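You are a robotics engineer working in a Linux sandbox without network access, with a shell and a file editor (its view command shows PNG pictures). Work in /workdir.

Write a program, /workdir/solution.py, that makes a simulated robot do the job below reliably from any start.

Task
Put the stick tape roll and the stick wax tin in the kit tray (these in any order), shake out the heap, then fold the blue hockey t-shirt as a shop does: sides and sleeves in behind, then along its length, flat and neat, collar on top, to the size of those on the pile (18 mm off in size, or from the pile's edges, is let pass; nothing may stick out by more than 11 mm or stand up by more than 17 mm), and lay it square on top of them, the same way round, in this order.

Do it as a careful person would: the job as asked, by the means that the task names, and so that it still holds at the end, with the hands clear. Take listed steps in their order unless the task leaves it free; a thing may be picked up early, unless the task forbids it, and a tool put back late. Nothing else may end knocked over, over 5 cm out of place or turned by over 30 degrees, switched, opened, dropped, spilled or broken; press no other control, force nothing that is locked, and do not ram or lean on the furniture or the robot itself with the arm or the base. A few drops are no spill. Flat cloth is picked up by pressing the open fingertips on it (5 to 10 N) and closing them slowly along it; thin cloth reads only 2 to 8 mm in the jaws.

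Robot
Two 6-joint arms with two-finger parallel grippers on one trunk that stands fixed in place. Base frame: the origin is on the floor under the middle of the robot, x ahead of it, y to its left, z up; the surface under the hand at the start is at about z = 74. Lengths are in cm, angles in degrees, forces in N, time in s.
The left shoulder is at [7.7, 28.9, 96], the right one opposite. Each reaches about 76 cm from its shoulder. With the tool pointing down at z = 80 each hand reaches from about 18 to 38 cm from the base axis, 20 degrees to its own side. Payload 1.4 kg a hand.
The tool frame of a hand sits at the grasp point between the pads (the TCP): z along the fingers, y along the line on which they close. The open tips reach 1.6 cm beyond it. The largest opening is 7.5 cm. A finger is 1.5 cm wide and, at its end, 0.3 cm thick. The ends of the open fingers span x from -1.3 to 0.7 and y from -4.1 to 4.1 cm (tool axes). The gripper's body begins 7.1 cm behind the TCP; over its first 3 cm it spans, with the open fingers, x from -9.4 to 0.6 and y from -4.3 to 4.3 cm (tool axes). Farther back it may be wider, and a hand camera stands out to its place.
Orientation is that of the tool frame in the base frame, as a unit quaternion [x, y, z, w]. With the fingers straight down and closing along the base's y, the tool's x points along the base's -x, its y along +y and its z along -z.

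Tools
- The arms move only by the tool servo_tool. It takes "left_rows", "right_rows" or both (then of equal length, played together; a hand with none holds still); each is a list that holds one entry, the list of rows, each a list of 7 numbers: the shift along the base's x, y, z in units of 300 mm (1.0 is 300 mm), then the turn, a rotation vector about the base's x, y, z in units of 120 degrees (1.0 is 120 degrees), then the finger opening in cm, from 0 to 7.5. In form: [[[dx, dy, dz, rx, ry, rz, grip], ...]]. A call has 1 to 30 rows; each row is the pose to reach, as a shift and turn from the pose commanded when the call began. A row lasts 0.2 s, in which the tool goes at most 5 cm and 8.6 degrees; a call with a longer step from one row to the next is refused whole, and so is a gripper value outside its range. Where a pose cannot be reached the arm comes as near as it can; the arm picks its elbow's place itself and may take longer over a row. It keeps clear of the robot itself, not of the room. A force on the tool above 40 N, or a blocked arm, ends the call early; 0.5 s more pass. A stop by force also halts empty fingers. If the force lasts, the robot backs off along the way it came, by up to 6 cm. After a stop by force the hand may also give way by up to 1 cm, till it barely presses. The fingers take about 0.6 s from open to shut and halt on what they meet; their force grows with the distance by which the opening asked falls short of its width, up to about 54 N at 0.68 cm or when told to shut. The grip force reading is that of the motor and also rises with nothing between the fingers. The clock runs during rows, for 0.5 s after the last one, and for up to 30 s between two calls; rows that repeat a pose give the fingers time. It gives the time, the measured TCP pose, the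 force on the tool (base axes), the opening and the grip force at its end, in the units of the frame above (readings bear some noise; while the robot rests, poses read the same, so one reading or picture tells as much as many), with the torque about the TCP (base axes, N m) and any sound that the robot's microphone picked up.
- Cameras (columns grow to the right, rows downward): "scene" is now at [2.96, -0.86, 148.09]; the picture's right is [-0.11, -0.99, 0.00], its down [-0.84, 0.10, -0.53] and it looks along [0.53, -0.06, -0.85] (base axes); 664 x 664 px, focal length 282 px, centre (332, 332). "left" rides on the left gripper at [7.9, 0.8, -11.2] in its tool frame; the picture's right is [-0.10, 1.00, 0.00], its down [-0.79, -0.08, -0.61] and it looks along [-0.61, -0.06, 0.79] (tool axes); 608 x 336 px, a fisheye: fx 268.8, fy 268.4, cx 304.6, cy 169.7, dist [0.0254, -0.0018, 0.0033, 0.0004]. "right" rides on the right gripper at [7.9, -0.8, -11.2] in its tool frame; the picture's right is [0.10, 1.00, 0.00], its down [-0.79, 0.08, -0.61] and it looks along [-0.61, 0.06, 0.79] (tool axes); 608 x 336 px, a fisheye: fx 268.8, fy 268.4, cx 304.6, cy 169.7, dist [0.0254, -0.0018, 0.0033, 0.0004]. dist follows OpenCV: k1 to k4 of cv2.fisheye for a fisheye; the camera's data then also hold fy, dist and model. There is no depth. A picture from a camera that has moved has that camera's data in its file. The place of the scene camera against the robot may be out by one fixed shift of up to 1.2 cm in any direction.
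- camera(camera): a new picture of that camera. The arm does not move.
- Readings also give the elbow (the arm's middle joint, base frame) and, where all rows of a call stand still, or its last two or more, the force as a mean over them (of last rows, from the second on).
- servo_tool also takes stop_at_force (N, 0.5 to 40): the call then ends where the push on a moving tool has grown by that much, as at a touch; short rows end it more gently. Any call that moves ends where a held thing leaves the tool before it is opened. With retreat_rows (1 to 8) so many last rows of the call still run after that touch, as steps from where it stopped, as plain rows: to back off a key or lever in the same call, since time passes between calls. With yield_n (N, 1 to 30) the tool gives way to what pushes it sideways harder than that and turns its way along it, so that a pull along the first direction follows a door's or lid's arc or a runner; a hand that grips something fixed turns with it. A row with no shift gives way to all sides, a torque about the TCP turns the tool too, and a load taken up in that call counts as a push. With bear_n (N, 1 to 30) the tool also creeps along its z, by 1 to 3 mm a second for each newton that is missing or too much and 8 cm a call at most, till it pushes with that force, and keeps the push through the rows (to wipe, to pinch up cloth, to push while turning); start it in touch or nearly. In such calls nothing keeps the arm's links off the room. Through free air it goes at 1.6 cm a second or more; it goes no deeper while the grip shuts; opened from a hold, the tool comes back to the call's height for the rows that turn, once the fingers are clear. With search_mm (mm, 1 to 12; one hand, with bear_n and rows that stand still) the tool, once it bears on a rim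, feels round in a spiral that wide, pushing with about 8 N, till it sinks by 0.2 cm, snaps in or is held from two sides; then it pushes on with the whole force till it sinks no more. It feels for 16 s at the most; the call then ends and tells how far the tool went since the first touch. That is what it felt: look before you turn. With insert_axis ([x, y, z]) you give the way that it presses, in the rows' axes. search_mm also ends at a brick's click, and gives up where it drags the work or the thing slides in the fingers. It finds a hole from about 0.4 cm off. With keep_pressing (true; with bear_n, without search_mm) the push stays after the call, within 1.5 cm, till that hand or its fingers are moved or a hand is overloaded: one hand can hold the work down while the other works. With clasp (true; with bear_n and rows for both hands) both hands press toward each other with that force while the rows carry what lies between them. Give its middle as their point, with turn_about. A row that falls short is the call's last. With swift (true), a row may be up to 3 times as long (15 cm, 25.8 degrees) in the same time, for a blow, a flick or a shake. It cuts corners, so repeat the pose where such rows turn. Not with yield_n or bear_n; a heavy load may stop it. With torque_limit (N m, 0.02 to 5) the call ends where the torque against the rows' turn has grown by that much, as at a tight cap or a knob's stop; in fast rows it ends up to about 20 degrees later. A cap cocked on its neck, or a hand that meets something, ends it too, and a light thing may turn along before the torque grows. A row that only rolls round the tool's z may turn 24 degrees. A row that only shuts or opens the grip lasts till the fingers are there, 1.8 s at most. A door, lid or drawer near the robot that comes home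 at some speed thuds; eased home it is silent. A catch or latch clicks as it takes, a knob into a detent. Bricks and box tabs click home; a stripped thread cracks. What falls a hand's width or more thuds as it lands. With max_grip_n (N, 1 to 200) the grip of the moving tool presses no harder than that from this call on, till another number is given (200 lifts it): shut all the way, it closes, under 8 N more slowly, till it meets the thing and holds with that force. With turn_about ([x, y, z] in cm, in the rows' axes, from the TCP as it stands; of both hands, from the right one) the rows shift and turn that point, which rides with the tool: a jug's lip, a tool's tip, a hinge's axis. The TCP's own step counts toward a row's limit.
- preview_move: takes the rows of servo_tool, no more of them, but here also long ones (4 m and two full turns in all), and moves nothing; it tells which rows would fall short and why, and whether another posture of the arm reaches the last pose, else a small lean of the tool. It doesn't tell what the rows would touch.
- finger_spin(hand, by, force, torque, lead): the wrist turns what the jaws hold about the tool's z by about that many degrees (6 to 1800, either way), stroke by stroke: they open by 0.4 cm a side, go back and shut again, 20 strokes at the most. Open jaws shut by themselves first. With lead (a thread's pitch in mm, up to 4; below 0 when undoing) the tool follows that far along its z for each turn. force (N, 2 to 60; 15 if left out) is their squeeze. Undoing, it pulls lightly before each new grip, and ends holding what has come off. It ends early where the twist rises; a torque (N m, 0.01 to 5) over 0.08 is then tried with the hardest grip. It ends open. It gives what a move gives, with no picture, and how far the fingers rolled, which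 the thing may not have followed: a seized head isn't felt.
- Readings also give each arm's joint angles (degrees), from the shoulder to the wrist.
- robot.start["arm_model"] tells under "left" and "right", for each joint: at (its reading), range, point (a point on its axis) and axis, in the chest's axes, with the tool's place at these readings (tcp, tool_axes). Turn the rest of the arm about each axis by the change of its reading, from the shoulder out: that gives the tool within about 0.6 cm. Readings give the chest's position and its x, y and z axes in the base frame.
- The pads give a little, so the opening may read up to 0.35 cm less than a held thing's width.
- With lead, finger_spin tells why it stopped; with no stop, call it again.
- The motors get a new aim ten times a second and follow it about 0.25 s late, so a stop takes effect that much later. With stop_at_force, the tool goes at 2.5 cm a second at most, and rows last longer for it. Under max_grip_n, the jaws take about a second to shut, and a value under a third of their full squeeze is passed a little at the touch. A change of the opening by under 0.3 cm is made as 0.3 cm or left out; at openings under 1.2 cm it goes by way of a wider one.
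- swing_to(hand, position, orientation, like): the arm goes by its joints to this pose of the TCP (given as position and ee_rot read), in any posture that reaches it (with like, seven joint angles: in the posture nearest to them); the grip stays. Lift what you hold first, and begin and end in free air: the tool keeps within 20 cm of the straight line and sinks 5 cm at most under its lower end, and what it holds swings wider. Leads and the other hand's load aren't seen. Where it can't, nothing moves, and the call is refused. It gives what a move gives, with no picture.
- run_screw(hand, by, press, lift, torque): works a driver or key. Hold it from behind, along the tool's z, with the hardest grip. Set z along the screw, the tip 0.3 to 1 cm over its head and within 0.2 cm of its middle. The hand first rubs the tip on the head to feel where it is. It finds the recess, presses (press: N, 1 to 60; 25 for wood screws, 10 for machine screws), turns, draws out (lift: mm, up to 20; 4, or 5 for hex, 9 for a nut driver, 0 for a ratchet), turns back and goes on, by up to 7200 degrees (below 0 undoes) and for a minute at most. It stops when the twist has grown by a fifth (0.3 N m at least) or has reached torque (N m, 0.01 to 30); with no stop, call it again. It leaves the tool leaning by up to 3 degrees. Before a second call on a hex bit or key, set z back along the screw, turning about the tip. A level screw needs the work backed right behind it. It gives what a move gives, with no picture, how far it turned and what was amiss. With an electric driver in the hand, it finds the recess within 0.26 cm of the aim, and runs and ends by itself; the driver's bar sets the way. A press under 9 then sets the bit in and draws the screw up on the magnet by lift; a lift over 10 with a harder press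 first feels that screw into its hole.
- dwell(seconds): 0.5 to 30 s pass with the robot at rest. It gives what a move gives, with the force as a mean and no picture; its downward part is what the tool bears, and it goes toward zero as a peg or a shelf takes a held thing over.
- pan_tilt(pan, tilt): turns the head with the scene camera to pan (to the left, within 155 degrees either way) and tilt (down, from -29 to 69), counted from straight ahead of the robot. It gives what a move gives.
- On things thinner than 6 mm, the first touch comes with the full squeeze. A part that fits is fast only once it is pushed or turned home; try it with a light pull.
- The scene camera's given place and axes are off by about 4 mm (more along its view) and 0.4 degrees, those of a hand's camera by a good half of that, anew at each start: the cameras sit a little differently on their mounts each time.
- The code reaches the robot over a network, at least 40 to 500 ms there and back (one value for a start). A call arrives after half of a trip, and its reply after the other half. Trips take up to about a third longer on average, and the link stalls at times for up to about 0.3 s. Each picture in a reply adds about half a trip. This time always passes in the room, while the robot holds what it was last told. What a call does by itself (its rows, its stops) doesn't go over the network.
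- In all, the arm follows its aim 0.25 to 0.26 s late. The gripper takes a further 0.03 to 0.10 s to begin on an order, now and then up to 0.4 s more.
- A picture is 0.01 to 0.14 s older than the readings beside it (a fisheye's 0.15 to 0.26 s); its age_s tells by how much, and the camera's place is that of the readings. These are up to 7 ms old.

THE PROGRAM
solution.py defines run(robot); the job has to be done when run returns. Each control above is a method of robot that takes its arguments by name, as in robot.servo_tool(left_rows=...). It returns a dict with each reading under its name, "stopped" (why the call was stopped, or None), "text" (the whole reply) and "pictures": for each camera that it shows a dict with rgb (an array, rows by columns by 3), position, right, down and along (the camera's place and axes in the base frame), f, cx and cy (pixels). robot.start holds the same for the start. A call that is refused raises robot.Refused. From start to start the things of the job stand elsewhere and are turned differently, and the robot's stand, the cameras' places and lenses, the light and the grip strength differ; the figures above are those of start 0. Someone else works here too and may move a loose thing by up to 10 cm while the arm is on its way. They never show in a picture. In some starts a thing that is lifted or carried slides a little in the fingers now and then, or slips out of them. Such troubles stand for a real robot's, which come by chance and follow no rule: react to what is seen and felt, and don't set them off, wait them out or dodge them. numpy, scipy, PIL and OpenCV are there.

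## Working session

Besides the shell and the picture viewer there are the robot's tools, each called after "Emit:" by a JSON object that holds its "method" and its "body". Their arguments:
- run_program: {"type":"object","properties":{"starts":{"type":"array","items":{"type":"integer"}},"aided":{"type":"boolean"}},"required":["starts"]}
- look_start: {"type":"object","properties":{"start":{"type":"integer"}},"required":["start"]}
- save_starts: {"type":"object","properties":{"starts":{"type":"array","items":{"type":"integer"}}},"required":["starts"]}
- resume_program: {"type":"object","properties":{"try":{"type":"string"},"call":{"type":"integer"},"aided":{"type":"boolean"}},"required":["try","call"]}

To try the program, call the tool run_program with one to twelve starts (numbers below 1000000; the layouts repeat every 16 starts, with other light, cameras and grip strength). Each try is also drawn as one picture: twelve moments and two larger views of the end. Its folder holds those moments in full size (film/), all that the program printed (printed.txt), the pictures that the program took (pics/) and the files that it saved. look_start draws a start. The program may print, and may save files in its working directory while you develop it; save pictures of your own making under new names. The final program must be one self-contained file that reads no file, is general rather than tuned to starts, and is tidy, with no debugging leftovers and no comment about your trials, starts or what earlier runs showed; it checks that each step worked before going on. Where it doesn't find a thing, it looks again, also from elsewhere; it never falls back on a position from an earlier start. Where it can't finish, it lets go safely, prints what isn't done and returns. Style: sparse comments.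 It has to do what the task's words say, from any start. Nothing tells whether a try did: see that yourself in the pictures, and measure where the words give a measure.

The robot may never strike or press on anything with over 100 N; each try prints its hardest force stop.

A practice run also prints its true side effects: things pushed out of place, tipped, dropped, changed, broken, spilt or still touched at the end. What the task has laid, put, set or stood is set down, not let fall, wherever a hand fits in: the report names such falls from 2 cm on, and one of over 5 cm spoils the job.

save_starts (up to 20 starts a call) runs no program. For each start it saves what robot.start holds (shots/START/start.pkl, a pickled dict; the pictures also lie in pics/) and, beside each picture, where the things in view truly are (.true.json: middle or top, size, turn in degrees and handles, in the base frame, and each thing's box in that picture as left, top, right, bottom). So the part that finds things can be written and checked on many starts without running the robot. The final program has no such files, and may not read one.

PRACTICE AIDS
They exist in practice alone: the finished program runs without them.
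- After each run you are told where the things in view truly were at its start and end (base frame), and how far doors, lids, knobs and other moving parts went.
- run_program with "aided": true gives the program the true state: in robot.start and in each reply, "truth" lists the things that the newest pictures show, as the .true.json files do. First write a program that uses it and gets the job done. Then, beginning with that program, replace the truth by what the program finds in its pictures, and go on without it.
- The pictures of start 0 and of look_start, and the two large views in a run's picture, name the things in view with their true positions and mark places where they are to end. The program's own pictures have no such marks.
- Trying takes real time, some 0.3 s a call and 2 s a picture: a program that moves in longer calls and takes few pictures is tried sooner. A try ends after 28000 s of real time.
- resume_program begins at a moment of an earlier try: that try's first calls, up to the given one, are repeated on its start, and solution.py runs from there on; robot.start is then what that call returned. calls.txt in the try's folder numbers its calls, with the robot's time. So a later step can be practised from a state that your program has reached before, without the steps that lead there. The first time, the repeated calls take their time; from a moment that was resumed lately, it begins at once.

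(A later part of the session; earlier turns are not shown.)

```bash
cd /workdir; cat dev/vis.py
```

```text
# ---------------------------------------------------------------- seeing

RES = 0.25
BOX = (8.0, 100.0, -110.0, 60.0)
GRID = np.stack(np.broadcast_arrays(np.arange(BOX[1], BOX[0], -RES)[:, None], np.arange(BOX[3], BOX[2], -RES)[None, :]), -1)
RING = dirv(np.arange(0, 360, 15))
FINGER = ((1.7, (-1.4, 0.6), (-0.25, 0.5)), (-4.5, (-5.5, 0.7), (-0.3, 2.2)), (-7.1, (-7.0, 0.7), (-0.3, 2.2)))


def to_cell(p):
    p = np.asarray(p, float)
    return np.stack([(BOX[3] - p[..., 1]) / RES, (BOX[1] - p[..., 0]) / RES], -1)


def to_base(c):
    c = np.asarray(c, float)
    return np.stack([BOX[1] - c[..., 1] * RES, BOX[3] - c[..., 0] * RES], -1)


def sample(img, uv, border=0):
    uv = np.asarray(uv, np.float32)
    flat = uv.reshape(-1, uv.shape[-2], 2)
    out = cv2.remap(img.astype(np.float32), flat[..., 0].copy(), flat[..., 1].copy(), cv2.INTER_LINEAR, borderValue=border)
    return out.reshape(uv.shape[:-1] + img.shape[2:])


def disc(r):
    return cv2.getStructuringElement(cv2.MORPH_ELLIPSE, (2 * r + 1, 2 * r + 1))


def grown(mask, r):
    return (cv2.dilate if r > 0 else cv2.erode)(mask.astype(np.uint8), disc(abs(r))) > 0


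def closed(mask, r):
    return grown(grown(mask, r), -r)


def opened(mask, r):
    return grown(grown(mask, -r), r)


def blobs(mask):
    n, labels, stats, _ = cv2.connectedComponentsWithStats(mask.astype(np.uint8))
    return [labels == i for i in sorted(range(1, n), key=lambda i: -stats[i, 4])[:12]]


def contours(mask):
    return cv2.findContours(mask.astype(np.uint8), cv2.RETR_EXTERNAL, cv2.CHAIN_APPROX_NONE)[0]


def filled(mask):
    return cv2.drawContours(np.zeros(mask.shape, np.uint8), contours(mask), -1, 1, -1) > 0


def area(mask):
    return float(mask.sum()) * RES ** 2


def outside_by(mask):
    """Distance of each cell from the mask's outline in cm, below 0 within it."""
    far = [cv2.distanceTransform(m.astype(np.uint8), cv2.DIST_L2, 5) for m in (~mask, mask)]
    return (far[0] - far[1] + mask - 0.5) * RES


class View:
    """A picture, its colours taken relative to the table's and sorted into the things of the job."""

    def __init__(self, pic, arms=None, fingers=None, white=None):
        self.pic = pic
        img = cv2.GaussianBlur(pic['rgb'].astype(np.float32), (0, 0), 0.7)
        hidden = self.behind_fingers(*fingers) if fingers else self.behind_arms(arms or {})
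        top = sample(img * ~hidden[..., None], self.pixel(xyz(GRID[60:280:4, ::4], TABLE))).reshape(-1, 3)
        pale = top[(top.min(1) > 0.62 * top.max(1)) & (top.max(1) > 70)]
        if len(pale) > 60:
            white = np.median(pale[pale.sum(1) >= np.percentile(pale.sum(1), 40)], axis=0)
        self.white = np.full(3, 180.0) if white is None else white
        self.colour = img / self.white.astype(np.float32)
        r, g, b = np.moveaxis(self.colour, -1, 0)
        hi, lo = self.colour.max(-1), self.colour.min(-1)
        self.masks = {
            'blue': (b > 1.5 * r + 0.02) & (b > 1.27 * g),
            'teal': (g > 1.08 * r + 0.06) & (b < 1.2 * g) & (b > 0.7 * g) & ~hidden,
            'yellow': (b < 0.55 * g) & (g > 0.62 * r) & (r > 0.45),
            'red': (r > 1.7 * g + 0.03) & (r > 1.7 * b),
            'dark': (hi < 0.45) & (b < 1.35 * r + 0.02) & (r < 1.7 * g + 0.03) & ~hidden,
            'pale': (lo > 0.55) & (lo > 0.78 * hi) & ~hidden,
            'seen': ~hidden}

    def pixel(self, P):
        pic = self.pic
        x, y, z = ((np.asarray(P, float) - pic['position']) @ pic[axis] for axis in ('right', 'down', 'along'))
        scale = 1 / np.maximum(z, 1.0)
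        if pic.get('model') == 'fisheye':
            r = np.maximum(np.hypot(x, y), 1e-9)
            t = np.arctan2(r, z)
            scale = t * (1 + sum(k * t ** (2 * i + 2) for i, k in enumerate(pic['dist']))) / r
        return np.stack([pic['cx'] + pic['f'] * x * scale, pic['cy'] + pic.get('fy', pic['f']) * y * scale], -1) - 0.5

    def covered(self, corners):
        out = np.zeros(self.pic['rgb'].shape[:2], np.uint8)
        return cv2.fillConvexPoly(out, cv2.convexHull(np.round(self.pixel(corners)).astype(np.int32)), 1) > 0

    def behind_arms(self, arms):
        out = np.zeros(self.pic['rgb'].shape[:2], bool)
        for hand, pose in arms.items():
            balls = []
            for centre, r in zip(skeleton(hand, *pose), np.minimum(GIRTH, 5.0) + 1.0):
                across = unit(np.cross(centre - self.pic['position'], self.pic['down']))
                balls.append(centre + r * RING @ [across, unit(np.cross(centre - self.pic['position'], across))])
            for i, j in ((0, 1), (1, 4), (10, 4), (4, 5), (5, 6), (6, 8), (6, 9)):
                out |= self.covered(np.concatenate([balls[i], balls[j]]))
        return out

    def behind_fingers(self, p, R, opening):
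        body = [(x, y, z) for x, z in ((-9.4, -6.8), (0.8, -6.8), (0.8, -12.0)) for y in np.linspace(-5, 5, 7)]
        out = self.covered(p + np.array(body) @ R.T)
        for s in (-1, 1):
            finger = [(x, s * (opening / 2 + t), z) for z, xs, ts in FINGER for x in xs for t in ts]
            out |= self.covered(p + np.array(finger) @ R.T)
        v, u = np.indices(out.shape)
        return out | (np.hypot(u - self.pic['cx'], v - self.pic['cy']) > 1.08 * self.pic['f'])

    def plan(self, name, z=TABLE):
        """A mask seen from above, for things at the height z."""
        return sample(self.masks[name], self.pixel(xyz(GRID, z))) > 0.5

    def cloth(self, height=0.6):
        parts = blobs(opened(self.plan('blue', TABLE + height), 1))
        if not parts or area(parts[0]) < 30:
            raise Trouble('the blue t-shirt is not in view')
        return filled(parts[0])

    def fit_solid(self, inside, shape, start, spread, outside=None):
        """Moves a convex solid, shape(parameters) -> corners, till its silhouette covers the inside pixels best."""
        gain = inside.astype(np.float32) - (self.masks['pale'] & ~inside if outside is None else outside)

        def silhouette(q):
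            return cv2.convexHull(self.pixel(shape(q)).astype(np.float32))[:, 0]

        def score(q):
            hull = silhouette(q)
            lo = np.clip(np.floor(hull.min(0)).astype(int) - 1, 0, gain.shape[::-1])
            hi = np.clip(np.ceil(hull.max(0)).astype(int) + 2, 0, gain.shape[::-1])
            if min(hi - lo) < 2:
                return -1e9
            m = np.zeros((hi - lo)[::-1] * 3, np.uint8)
            cv2.fillConvexPoly(m, np.round(((hull - lo) * 3 + 1) * 16).astype(np.int32), 255, shift=4)
            m = cv2.resize(m, None, fx=1 / 3, fy=1 / 3, interpolation=cv2.INTER_AREA)
            return float((m * gain[lo[1]:hi[1], lo[0]:hi[0]]).sum()) / 255

        q, best = climb(score, start, spread)
        return q, best / max(cv2.contourArea(silhouette(q)), 1.0)


ROUND = {'tape roll': ('dark', 5.7), 'wax tin': ('teal', 5.0)}
ROUND_TOP = TABLE + 2.5
TRAY = (18.0, 13.0)
PILE = (23.4, 20.4)
PILE_TOP = 4.1


def box_corners(F, size, heights):
    return np.array([F(a * size[0] / 2, b * size[1] / 2, h) for a in (-1, 1) for b in (-1, 1) for h in heights])


def distance_to_box(F, size, p):
    d = np.abs(F.local(p)) - np.array(size) / 2
    return norm(np.maximum(d, 0)) + np.minimum(d.max(-1), 0)


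def find_round(view, name, where):
    colour, size = ROUND[name]
    heights = (ROUND_TOP - 0.8 if colour == 'teal' else TABLE, ROUND_TOP)
    mask = view.plan(colour, ROUND_TOP - 0.6) & where

    def solid(q, extra=0.0):
        return np.concatenate([xyz(q + RING * (size / 2 + extra), z) for z in heights])

    found = []
    for m in blobs(opened(filled(closed(mask, 4)), 2)):
        if 0.3 < area(m) / (math.pi * size ** 2 / 4) < 4:
            inside = filled(closed(view.masks[colour] & view.covered(solid(GRID[m].mean(0), 3.0)), 3))
            q, cover = view.fit_solid(inside, solid, GRID[m].mean(0), (0.5, 0.5))
            around = inside[view.covered(solid(q, 2.0)) & ~view.covered(solid(q, 0.8))]
            found.append((cover - around.sum() / max(len(around), 1), tuple(q)))
    return np.array(max(found)[1]) if found and max(found)[0] > 0.45 else None


def find_tray(view, where, near=None):
    mask = view.plan('yellow', TABLE + 2) & where
    if near is not None:
        mask &= norm(GRID - near.o) < 24
    parts = [m for m in blobs(mask) if area(m) > 4]
    if sum(map(area, parts)) < 50:
        return None
    c = np.concatenate([GRID[m] for m in parts if norm(GRID[m].mean(0) - GRID[parts[0]].mean(0)) < 16]).mean(0)
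    starts = [(*c, a) for a in range(0, 180, 30)] if near is None else [(*near.o, near.yaw), (*c, near.yaw)]
    fits = [view.fit_solid(view.masks['yellow'], lambda q: box_corners(Frame(q, q[2]), TRAY, (0, 3.5)), s, (1.5, 1.5, 8))
            for s in starts]
    q = max(fits, key=lambda f: f[1])[0]
    return Frame(q, q[2])


def find_pile(view):
    """The middle of the top t-shirt, heading toward its collar: the print is widest at that end."""
    parts = blobs(opened(view.plan('red', TABLE + PILE_TOP), 2))
    if not parts or area(filled(parts[0])) < 300:
        return None
    top = filled(parts[0])
    corners = cv2.boxPoints(cv2.minAreaRect(GRID[top].astype(np.float32)))
    axes = [Frame(GRID[top].mean(0), heading(corners[1] - corners[0]) + k) for k in (0, 90, 180, 270)]
    motif = GRID[grown(top, -6) & ~view.plan('red', TABLE + PILE_TOP)]
    if len(motif) < 50:
        return None

    def widening(F):
        a, b = F.local(motif).T
        return np.corrcoef(a, np.abs(b - b.mean()))[0, 1] + a.mean() / 5

    F = max(axes, key=widening)
    inside = filled(view.masks['red'] & view.covered(box_corners(F, (30, 30), (0, PILE_TOP))))
    q, _ = view.fit_solid(inside, lambda q: box_corners(Frame(q, q[2]), PILE, (PILE_TOP - 1.5, PILE_TOP - 0.4)),
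                          (*F.o, F.yaw), (0.6, 0.6, 3))
    return Frame(q, wrap(q[2]))


def find_table(view):
    """x just within the table's front edge, and y of its left end."""
    top, x, y = view.plan('pale') | view.plan('blue'), GRID[:, 0, 0], GRID[0, :, 1]
    edge = x[np.argmax((top[:, np.abs(y + 7) < 20].mean(1) < 0.3) & (x < 40))] + 1.0
    return float(edge), float(y[np.argmax(top[(x > edge + 2) & (x < 80)].mean(0) > 0.4)])


HALF_SHIRT = np.array([(0, 18.25), (29.3, 18.2), (28, 21.8), (38.6, 27.4), (45.2, 14.8), (49.7, 5.7)])
SHIRT = np.concatenate([HALF_SHIRT, [(48.4, 0)], HALF_SHIRT[::-1] * [1, -1]])
MIDDLE = 24.8


def drawn(polygon):
    cells = np.round(to_cell(polygon) * 16).astype(np.int32)
    return cv2.fillPoly(np.zeros(GRID.shape[:2], np.uint8), [cells], 1, shift=4) > 0


def outline_fit(mask, rim, starts, seen=True, stay=0.0):
    """Lays the points rim, given in a frame, on the mask's outline. Returns that frame and their mean distance."""
    field, middle = np.where(seen, outside_by(mask), 0.4), rim.mean(0)
    starts = [np.array([*F(*middle), F.yaw]) for F in starts]

    def misfit(q):
        return np.abs(sample(field, to_cell(Frame(q, q[2])(*(rim - middle).T)), 9)).mean()

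    first = min(starts, key=misfit)
    q, _ = climb(lambda q: -misfit(q) - stay * norm((q - first) * [1, 1, 0.2]) ** 2, first, (1, 1, 4))
    return Frame(Frame(q, q[2])(*-middle), q[2]), float(misfit(q))


def fit_shirt(mask, folded=0, near=None, seen=True):
    """The frame at the middle of the hem, heading toward the collar, and the misfit.

    folded names the side that is turned in: 1 for the left, -1 for the right."""
    rim, centre = through([*SHIRT, SHIRT[0]], 1.0), GRID[mask].mean(0)
    yaws = range(-180, 180, 10) if near is None else near + np.arange(-20, 21, 5)
    return outline_fit(mask, rim[folded * rim[:, 1] < 7], [Frame(Frame(centre, a)(-MIDDLE, 4 * folded), a) for a in yaws], seen)


def fit_part(mask, F, near):
    """The t-shirt's frame as the stretch of its outline round the point near has it."""
    rim = through([*SHIRT, SHIRT[0]], 0.7)
    return outline_fit(mask, rim[norm(rim - near) < 10], [F], stay=0.01)[0]


def fit_yoke(mask, guess):
    """The t-shirt's frame as the outline of its collar and shoulders has it, and the misfit."""
    rim = through([*SHIRT, SHIRT[0]], 0.7)
    starts = [Frame(guess(a, b), guess.yaw) for a in range(-6, 5, 2) for b in (-2, 0, 2)]
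    return outline_fit(mask, rim[(rim[:, 0] > 44) & (np.abs(rim[:, 1]) < 12)], starts, stay=0.005)


def corners_of(mask):
    """Where the outline juts out, the sharpest first."""
    rim = max(contours(mask), key=len)[:, 0]
    share = cv2.GaussianBlur(mask.astype(np.float32), (0, 0), 1.8 / RES)[rim[:, 1], rim[:, 0]]
    rim, found = to_base(rim), []
    for i in np.argsort(share):
        if share[i] < 0.44 and share[i] <= share[norm(rim - rim[i]) < 2].min() and all(norm(rim[i] - p) > 3 for p in found):
            found.append(rim[i])
    return found


def inward_at(mask, p):
    return unit(GRID[mask & (norm(GRID - p) < 5)].mean(0) - p)


def print_area(view, mask, height=0.6):
    return area(grown(mask, -3) & ~view.plan('blue', TABLE + height) & view.plan('seen', TABLE + height))


def oblong(points, yaw):
    """The frame at the middle of the near end, the length, and the two sides' offsets at nine stations."""
    for _ in range(3):
        F = Frame(points.mean(0), yaw)
        a, b = F.local(points).T
        lo, hi = np.percentile(a, [1, 99])
        stations = lo + (hi - lo) * np.linspace(0.1, 0.9, 9)
        sides = np.array([np.percentile(b[np.argsort(np.abs(a - t))[:300]], [0, 100]) for t in stations])
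        slope, mid = np.polyfit(stations, sides.mean(1), 1)
        yaw += math.degrees(math.atan(slope))
    lanes = mid + np.linspace(-0.4, 0.4, 9) * np.median(np.diff(sides))
    lo, hi = np.median([np.percentile(a[np.argsort(np.abs(b - t))[:400]], [0, 100]) for t in lanes], 0)
    return Frame(F(lo, mid), yaw), hi - lo, sides - mid


def cloth_ends(view, starts, way, height, far):
    """How far the cloth goes from each start along the direction way; nan where its outline is not in view."""
    out = np.arange(-4, far, 0.1)
    uv = view.pixel(xyz(starts[:, None] + out[:, None] * way, TABLE + height))
    blue, seen = (sample(view.masks[name], uv) > 0.5 for name in ('blue', 'seen'))
    ends = len(out) - np.argmax(blue[:, ::-1], 1)
    return np.array([out[i] if 5 < i < len(out) - 6 and row[i - 3:i + 6].all() else np.nan for i, row in zip(ends, seen)])


def middling(values, least=2):
    values = values[~np.isnan(values)]
    return float(np.median(values)) if len(values) >= least else None


def fit_packet(view, guess, size, ground):
    """The middle of the folded t-shirt, which lies over the heights ground(points)."""
    rim = through(np.array([(1, 1), (1, -1), (-1, -1), (-1, 1), (1, 1)]) * np.array(size) / 2, 3.0)

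    def solid(q):
        points = Frame(q, q[2])(*rim.T)
        return np.concatenate([xyz(points, TABLE + ground(points) + h) for h in (0.7, 2.4)])

    blue = (opened(view.masks['blue'], 1) & grown(view.covered(solid((*guess.o, guess.yaw))), 20)).astype(np.uint8)
    if not blue.any():
        return guess, 0.0
    hull = cv2.fillConvexPoly(blue, cv2.convexHull(cv2.findNonZero(blue)), 1) > 0
    inside = hull & ~view.masks['red'] | filled(view.masks['blue'])
    outside = ~inside & (view.masks['seen'] | view.masks['red'])
    q, cover = max((view.fit_solid(inside, solid, (*guess.o, guess.yaw + d), (1.5, 1.5, 5), outside) for d in (-12, 0, 12)),
                   key=lambda f: f[1])
    return Frame(q, q[2]), cover


def shift_of_outline(view, mask, at, guess, height):
    """How far the hand's camera sees the cloth's outline near at from where the mask has it, and the misfit."""
    blue = view.plan('blue', TABLE + height)
    rim = GRID[blue & ~grown(blue, -1) & grown(view.plan('seen', TABLE + height), -2) & grown(opened(~blue, 3), 2)]
    rim = rim[norm(rim - at - guess) < 13]
    if len(rim) < 20:
        return guess, 9.0
    field, weight = outside_by(mask), np.exp(-norm(rim - at - guess) ** 2 / 60)

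    def misfit(q):
        moved = Frame(at, q[2])(*((rim - at - q[:2]) * (1 + q[3])).T)
        return float(np.minimum(np.abs(sample(field, to_cell(moved), 9) + RES / 2), 1.5) @ weight / weight.sum())

    def score(q):
        return -misfit(q) - 0.01 * norm(q[:2] - guess) ** 2 - 0.003 * q[2] ** 2 - 10 * q[3] ** 2

    q, _ = max((climb(score, (*(guess + d), 0, 0), (0.5, 0.5, 2, 0.03), 4) for d in (0, *RING[::4] * 1.6)), key=lambda f: f[1])
    return q[:2], misfit(q)


CORNERS = SHIRT[[0, 3, -4, -1]]


def fit_halves(mask, seen, left, right):
    """Explains the outline of the t-shirt that lies doubled along the line between two hands.

    Returns the misfit, the two held points of the t-shirt, and for each of its corners the place and how far it lies clear."""
    line, rim, field = Frame(left, heading(right - left)), through([*SHIRT, SHIRT[0]], 1.5), outside_by(mask)
    span = norm(right - left)
    outline = to_base(max(contours(mask), key=len)[::6, 0])
    outline = outline[(line.local(outline)[:, 1] > 5) & (sample(grown(seen, -4), to_cell(outline)) > 0.5)]

    def laid(points, held, slack):
        t, h = Frame(held[0], heading(held[1] - held[0])).local(points).T
        length = norm(held[1] - held[0])
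        return line(t + (span - length) / 2 + slack[2], np.maximum(np.abs(h) - np.where(h > 0, *slack[:2]), 0)), h

    def misfit(held, slack):
        points = laid(rim, held, slack)[0]
        stray = np.clip(sample(field, to_cell(points)), 0, 6) * (sample(seen, to_cell(points)) > 0.5)
        return float(2 * stray.mean() + np.minimum(norm(outline[:, None] - points).min(1), 6).mean())

    def refined(held, slack):
        def cost(q):
            return (misfit(q[:4].reshape(2, 2), q[4:]) + 0.02 * norm(q[:4] - held.ravel()) ** 2
                    + 0.01 * norm(q[4:] - [5, 5, 0]) ** 2)

        q, score = climb(lambda q: -cost(q), [*held.ravel(), *slack], [1] * 7, 2)
        return -score, q[:4].reshape(2, 2), q[4:]

    if len(outline) < 12:
        return 9.0, None, []
    pairs = [np.array([p, q]) for p in rim[rim[:, 1] >= 0] for q in rim if 0 < norm(p - q) - span < 7]
    tried = sorted(((held, (lost, lost, 0)) for held in pairs for lost in (3.5, 7)), key=lambda o: misfit(*o))
    cost, held, slack = min((refined(*o) for o in tried[:12]), key=lambda f: f[0], default=(9.0, None, None))
    if held is None:
        return cost, None, []
    points, sides = laid(rim, held, slack)
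    corners = []
    for p, h in zip(*laid(CORNERS, held, slack)):
        other = filled(drawn(points[sides * h < 0])) if (sides * h < 0).sum() > 2 else np.zeros_like(mask)
        corners.append((p, min(float(sample(outside_by(other), to_cell(p[None]))[0]), line.local(p)[1] - 3)))
    return cost, held, corners
```

```bash
cd /workdir; cat dev/heap.py dev/main.py dev/o1.py
```

```text
# ---------------------------------------------------------------- shaking out

MIDLINE = -2.0
SLEEVE_SPAN = (46.0, 55.5)
SLEEVES = (1, 2)


def shake(A, hands):
    A.play({h: [(A.cmd[h][0] - 9 * k * UP, A.cmd[h][1], 0) for k in (1, 1, 0, 0, 1, 1, 0, 0, 0, 0)] for h in hands}, swift=True)
    check_hold(A, hands)


def rising(start, top):
    return [xyz((start + top) / 2, 0.25 * start[2] + 0.75 * top[2]), top]


def draw_out(A, hand, height=14):
    """Lifts the t-shirt in one hand, shakes it, and trails it over the table toward that hand's own side."""
    top = np.array([max(A.edge + 12, 37), -17 * SIDE[hand], TABLE + 60])
    end = top + (-1, SIDE[hand] * (50 - 0.5 * (height - 14)), height - 60)
    A.park(OTHER[hand])
    carry(A, {hand: (rising(A.tip(hand), top), tool(radial(hand, top)))}, 4.5)
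    shake(A, [hand])
    carry(A, {hand: (rising(top, end), tool(radial(hand, end)))}, 4.0)


def take_corner(A, hand, mask, corner, opening=3.4, thick=0.6):
    inward = inward_at(mask, corner)
    return pinch(A, hand, corner + (1.0 + 0.4 * opening) * inward, heading(inward), inward, mask, opening, thick, slack=90)


def reaches(A, hand, mask, corner):
    p = corner + 2.4 * inward_at(mask, corner)
    return p[0] > A.edge + 1 and not crowding((A.tray, A.pile), p, 3) and stance(A, hand, p, radial(hand, p), 30)[1] is not None


def take_tail(A, hand):
    """The end that the other hand has trailed is the corner of the t-shirt farthest from its hold."""
    mask, hold = A.scene().cloth(), A.felt_tip(OTHER[hand])[:2]
    corners = sorted(corners_of(mask), key=lambda p: -norm(p - hold))
    tail = next((p for p in corners[:3] if norm(p - hold) > 15 and reaches(A, hand, mask, p)), None)
    facts(A, 'streak'); log('  tail', hand, tail, np.array(corners[:3]).ravel())  # DEV
    if tail is None:
        raise Trouble('no corner has come out')
    take_corner(A, hand, mask, tail)


def abreast(span, way):
    """Paths for hands that stay span apart. way: (x, height)."""
    return {h: ([np.array([x, MIDLINE + s * span / 2, TABLE + z]) for x, z in way], tool(0)) for h, s in SIDE.items()}


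def stretch(A):
    """Raises the t-shirt between the hands, draws it taut and shakes it. Returns the hands' distance."""
    place = [(50, 44)]
    least = min(44, norm(A.felt_tip('left') - A.felt_tip('right')) - 1)
    carry(A, {h: (rising(A.tip(h), p), R) for h, ((p,), R) in abreast(least, place).items()}, 4.0)
    A.glide(abreast(62, place), 1.0, stop_at_force=9)
    span = float(norm(A.felt_tip('left') - A.felt_tip('right')))
    log('TAUT', span, bool(A.last['stopped']), A.width('left'), A.width('right'))  # DEV
    carry(A, abreast(span - 4, place))
    shake(A, SIDE)
    facts(A, 'taut', True)  # DEV
    return span


def take_two_corners(A, mask):
    """Lifts the heap by its rim, and works from there to one corner and on to another."""
    centre = GRID[mask].mean(0)
    rim = sorted([*corners_of(mask), *to_base(max(contours(mask), key=len)[::20, 0])], key=lambda p: -norm(p - centre))
    hand, p = next(((h, p) for p in rim for h in sorted(SIDE, key=lambda h: stretch_to(h, p)) if reaches(A, h, mask, p)), (None, None))
    if hand is None:
        raise Trouble('the t-shirt is out of reach')
    take_corner(A, hand, mask, p, 4.5, 1.5)
    draw_out(A, hand)
    take_tail(A, OTHER[hand])
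    set_down(A, [hand], 6)
    draw_out(A, OTHER[hand], 22)
    take_tail(A, hand)


def shift_for(hand, p):
    """How far the t-shirt has to be drawn toward the hand's side for it to reach p."""
    return next((d for d in range(0, 30, 2) if stretch_to(hand, p + [-0.25 * d, SIDE[hand] * d]) < 62), 30)


def next_corner(A, view, first):
    """The hand that is to change its hold, the place of its next corner, and whether both will then hold a sleeve.

    Held by a sleeve and the opposite hem corner, the t-shirt shows its other sleeve, and which side is up."""
    mask = view.cloth()
    printed = print_area(view, mask) > 8
    misfit, held, corners = fit_halves(mask, view.plan('seen', TABLE + 0.6), *(A.felt_tip(h)[:2] - A.offset[h] for h in SIDE))
    facts(A, 'across'); log('ACROSS misfit', misfit, 'print', print_area(view, mask), 'held', np.ravel(held), [(p.round().tolist(), round(float(c), 1)) for p, c in corners], 'hands', *(A.felt_tip(h)[:2] - A.offset[h] for h in SIDE))  # DEV
    if misfit > 2.4:
        return None
    at = {h: next((k for k in range(4) if norm(CORNERS[k] - p) < 7), None) for h, p in zip(SIDE, held)}
    if set(at.values()) == set(SLEEVES) and not first:
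        return None, None, True
    if None not in at.values() and abs(at['left'] - at['right']) == 2:
        hand = next(h for h in SIDE if (at[h] in SLEEVES) == printed)
        return hand, next(corners[k][0] for k in SLEEVES if k not in at.values()), not printed
    options = []
    for hand, kept in zip(SIDE, held[::-1]):
        for k, (p, clear) in enumerate(corners):
            j, shift = at[OTHER[hand]], shift_for(hand, p)
            if clear > 2.5 and k not in at.values() and shift <= 22:
                worth = 0 if j is None else 100 + 10 * (k not in SLEEVES) if abs(j - k) == 2 else 50
                options.append((worth + norm(CORNERS[k] - kept) / 10 - 0.3 * shift + 0.3 * min(clear, 10), hand, p))
    return (*max(options, key=lambda o: o[0])[1:], False) if options else None


def change_hold(A, hand, p):
    """The hand lets go and takes the corner at p."""
    shift = min(shift_for(hand, p), 22)
    move = np.array([max(-0.25 * shift, 23 - A.tip(hand)[0]), SIDE[hand] * shift, 0])
    if shift:
        nudge(A, {h: move for h in SIDE}, 3.0)
    set_down(A, [hand])
    A.park(hand)
    mask, p = A.scene().cloth(), p + 0.7 * move[:2]
    options = [q for q in corners_of(mask)[:7] if reaches(A, hand, mask, q)]
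    facts(A, 'change'); log('CHANGE', hand, 'shift', shift, p, np.ravel(options))  # DEV
    if not options:
        raise Trouble('no corner has come out')
    take_corner(A, hand, mask, min(enumerate(options), key=lambda o: norm(o[1] - p) + 0.7 * o[0])[1], 3.0, 0.4)


def hang_by_the_sleeves(A):
    """Returns the hands' distance once they hold both sleeves, with the print facing away from the robot."""
    x, sleeves = max(A.edge + 1.5, 27), False
    for turn in range(10):
        span = stretch(A)
        if sleeves and SLEEVE_SPAN[0] < span < SLEEVE_SPAN[1]:
            return span
        carry(A, abreast(span - 2, [(72, 42), (70, 34), (x + 6, 8), (x, 3.5)]), 4.0)
        view = A.scene()
        choice = next_corner(A, view, turn == 0 or sleeves and not changed)
        log('CHOICE', choice)  # DEV
        if choice:
            hand, p, sleeves = choice
            changed = hand is not None
            if changed:
                change_hold(A, hand, p)
        else:
            p, sleeves = max(corners_of(view.cloth()), key=lambda p: p[0]), False
            hand = min(SIDE, key=lambda h: stretch_to(h, p))
            change_hold(A, hand, p)
            set_down(A, [OTHER[hand]])
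            draw_out(A, hand, 22)
            take_tail(A, OTHER[hand])
    raise Trouble('the sleeves do not come out')


def way():  # DEV
    return OPT['ways'][COUNT.get('laid', 0) % len(OPT['ways'])]  # DEV


def lay_by_the_sleeves(A, span):
    """Draws the body over the table's edge onto its print, and comes back a little to lay the yoke out ahead.

    Returns the frame that the yoke should have, or None if the print is up."""
    x, far = max(A.edge - 4, 20), A.edge + 26
    up, back = way()[:2]
    if way()[2] == 'hem': far = 75 if back else 71  # DEV
    carry(A, abreast(span - 2, [(x + 2, 44), (x, 38), (x + 1, 27), (x + 12, 19), (far, up)]), 4.0)
    view = A.scene()
    facts(A, 'yoke'); log('YOKE', way(), 'print', print_area(view, view.cloth()))  # DEV
    if print_area(view, view.cloth()) > 8:
        return None
    carry(A, abreast(span - 2, [(far - 0.6 * back, 0.45 * up), (far - back, 2.0)]), 2.5)
    middle = np.mean([A.felt_tip(h)[:2] - A.offset[h] for h in SIDE], 0)
    facts(A, 'yoke2', True)  # DEV
    let_go(A, {h: (0.7, 2.2 * s) for h, s in SIDE.items()})
    return Frame(middle - [39, 0], 0)


def draw_forward(A, view, mask, F):
    """Draws the t-shirt out by its shoulders till the hem is at the table's edge."""
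    if way()[2] == 'hem': return hem_pull(A, mask)  # DEV
    F, misfit = fit_yoke(mask, F)
    b, height = way()[2:]
    a = np.interp(b, (5.7, 14.8), (49.7, 45.2)) - 1.4
    facts(A, 'zed'); log('ZED', F(48.4, 0), F.yaw, 'misfit', misfit)  # DEV
    if misfit > 1.0:
        raise Trouble('the shoulders have not come out')
    for h, s in SIDE.items():
        pinch(A, h, F(a, s * b), F.yaw, -0.5 * dirv(F.yaw + s * 26), mask, slack=20)
        if h == 'left':
            make_way(A, h)
    G = Frame((max(A.edge - 2.5, 22), MIDLINE), 0)
    ends = {h: G(a, s * (b - 0.2), height + A.floor[h]) + xyz(A.offset[h], 0) for h, s in SIDE.items()}
    carry(A, {h: ([xyz(0.85 * A.tip(h) + 0.15 * end, end[2]), end], tool(0)) for h, end in ends.items()}, 2.5)
    nudge(A, {h: to_height(A, h, 2.5) + [0.7, 0, 0] for h in SIDE})
    facts(A, 'laid', True); COUNT['laid'] = COUNT.get('laid', 0) + 1  # DEV
    let_go(A, {h: (1.0, 0.5 * s) for h, s in SIDE.items()})
    return G


def spread(A, span):
    F = lay_by_the_sleeves(A, span) or lay_by_the_sleeves(A, hang_by_the_sleeves(A))
    if F is None:
        raise Trouble('the t-shirt lies with its print up')
    view = A.scene()
    return draw_forward(A, view, view.cloth(0.4), F)


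def sleeve_tips(A, mask, F):
    """The corners of the outline at the sleeves' tips, if both are there and within reach."""
    corners = corners_of(mask)
    tips = {h: min(corners, key=lambda p: norm(p - F(38.6, s * 27.4)), default=F.o) for h, s in SIDE.items()}
    return tips if all(norm(tips[h] - F(38.6, s * 27.4)) < 6 and reaches(A, h, mask, tips[h]) for h, s in SIDE.items()) else None


def lay_again(A, view, mask, F):
    if clear_tray(A):
        return None
    for h, tip in sleeve_tips(A, mask, F).items():
        take_corner(A, h, mask, tip, 3.0, 0.4)
    span = stretch(A)
    return spread(A, span if SLEEVE_SPAN[0] < span < SLEEVE_SPAN[1] else hang_by_the_sleeves(A))


def shake_out(A, view, mask, _):
    if clear_tray(A):
        return None
    take_two_corners(A, mask)
    return spread(A, hang_by_the_sleeves(A))


def recover(A):
    """Gets whatever the hands still hold back onto the table."""
    holding = [h for h in SIDE if holds(A, h)]
    empty = [h for h in SIDE if h not in holding]
    if any(A.felt_tip(h)[2] > TABLE + 15 or A.felt_tip(h)[0] < A.edge for h in holding):
        empty, holding = empty + holding[1:], holding[:1]
        A.play({h: [(*A.cmd[h], 4.0)] * 2 for h in empty})
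        try:
            draw_out(A, holding[0])
        except Trouble:
            pass
    set_down(A, holding)
    A.play({h: [(*A.cmd[h], 4.0)] for h in SIDE})


# ---------------------------------------------------------------- the job

def recognise(A, view, mask, near, done):
    """The step that the t-shirt is ready for, and its frame. near: its frame after the last step, if known."""
    printed = print_area(view, mask, 1.2) > 6
    seen = ~overhang(A)
    if A.packet:
        guess, size = A.packet
        guesses = guess, Frame(GRID[view.cloth(1.5 + float(drape(A, guess.o)))].mean(0), guess.yaw)
        F, cover = max((fit_packet(view, G, size, lambda points: drape(A, points)) for G in guesses), key=lambda f: f[1])
        log('PACKET AT', F.o, F.yaw, cover)  # DEV
        A.packet = (F, size) if cover > 0.6 else None
        if A.packet:
            return square_up if norm(F.o - A.pile.o) < 8 else stack, F
    if near is not None and done[-1:] not in ([shake_out], [lay_again], [draw_forward]):
        points = GRID[view.cloth(1.2 if printed else 0.9)]
        along, overhangs = near.local(points)[:, 0], points[:, 0] < A.edge + 1
        cut = overhangs.any() and not printed
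        F, length, sides = oblong(points[along > along[overhangs].max() + 1] if cut else points, near.yaw)
        widths = np.diff(sides)[:-1]
        log('OBLONG', F.o, F.yaw, length, 'print', print_area(view, mask, 1.2), '\n', sides.T, np.diff(sides).T)  # DEV
        if 16.0 < widths.min() and widths.max() < OPT.get('wide', 25):
            if printed and 20 < length < 27:
                curled = print_area(view, mask, 1.2) < 54 and smooth_collar not in done[-2:-1]
                return smooth_collar if curled else measure_packet, F
            if not printed and (25 if cut else 45) < length < 52:
                return fold_strip, Frame(F(length - LENGTH, 0), F.yaw)
        F, misfit = fit_shirt(mask, 1, near.yaw, seen)
        log('FIT', 1, F.o, F.yaw, misfit, fold_line(view, F))  # DEV
        if not printed and misfit < 1.0 and all(b and 6 < b < 14.8 for b in fold_line(view, F)):
            return fold_second_side, F
    F, misfit = fit_shirt(mask, seen=seen)
    log('FIT', 0, F.o, F.yaw, misfit)  # DEV
    if COUNT.get('laid', 0) < OPT.get('relay', 0) and not printed and misfit < 2.5 and abs(F.yaw) < 30 and sleeve_tips(A, mask, F): return lay_again, F  # DEV
    if not printed and abs(F.yaw) < 30:
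        if misfit < OPT.get('limit', 0.8) and F.o[0] < A.edge - 5 and done[-2:] != [draw_forward] * 2:
            return draw_forward, F
        if misfit < OPT.get('limit', 0.8) and plan_first_side(A, F, None)[0] < 90:
            return fold_first_side, F
        if misfit < 2.5 and done[-3:] != [lay_again] * 3 and sleeve_tips(A, mask, F):
            return lay_again, F
    return shake_out, None


def fold_and_stack(A):
    """Looks before each step, and starts over by shaking the t-shirt out if a fold has gone wrong."""
    F, failures, done = None, 0, []
    F = OPT.get('hint')  # DEV
    for attempt in range(OPT.get('steps', 30)):
        try:
            view = look_for(A, lambda view: view if area(view.plan('blue') & on_table(A)) > 30 else None)
            if view is None:
                return False
            mask = view.cloth(0.4)
            facts(A, 'look')  # DEV
            step, F = recognise(A, view, mask, F, done) if failures < 3 else (shake_out, None)
            mark(A, step.__name__, F)  # DEV
            if stop_here(A, step): return False  # DEV
            done.append(step)
            F, failures = step(A, view, mask, F), 0
            if F is STACKED or done[-4:] == [square_up] * 4:
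                return True
        except Trouble as trouble:
            print('Trying again:', trouble)
            log('TROUBLE', trouble)  # DEV
            failures += 1
            recover(A)
    return False


def run(robot):
    A = Arms(Counted(robot))
    try:
        A.park(angle=85)
        A.robot.pan_tilt(pan=HEAD[0], tilt=HEAD[1])
        A.edge, A.end = find_table(A.scene())
        A.pile = look_for(A, find_pile)
        log('edge', A.edge, A.end, OPT)
        log('left out', stow_both(A))
        try:
            log('DONE', fold_and_stack(A))
        except TimeUp:
            log('TIME UP')
            A.robot.limit = 1e9
            recover(A)
        if A.tray_home:
            log('HOME', bring_tray(A, [A.tray_home]))
        A.park()
    except Exception:
        log(traceback.format_exc())
        facts(A, 'fail', True)


_ways = [(13, 11, 11.5, 4.0), (13, 8, 14.0, 4.0), (14, 13, 9.0, 3.0), (12, 9, 12.0, 7.0), (13, 11, 14.0, 6.0)]
OPT = dict(real=4200, sides=True, low=2.5, ways=_ways[START % 5:] + _ways[:START % 5])
if START % 16 in (7, 9, 11, 2): OPT.update(relay=9, sides=False)
if START % 16 == 2: OPT['ways'] = [(13, 11, 'hem', 12), (13, 11, 'hem', 4), _ways[1], (6, 0, 'hem', 14)]
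if START % 16 == 11: OPT['ways'] = [_ways[2], (6, 0, 'hem', 14), (13, 11, 'hem', 16), _ways[4]]
```

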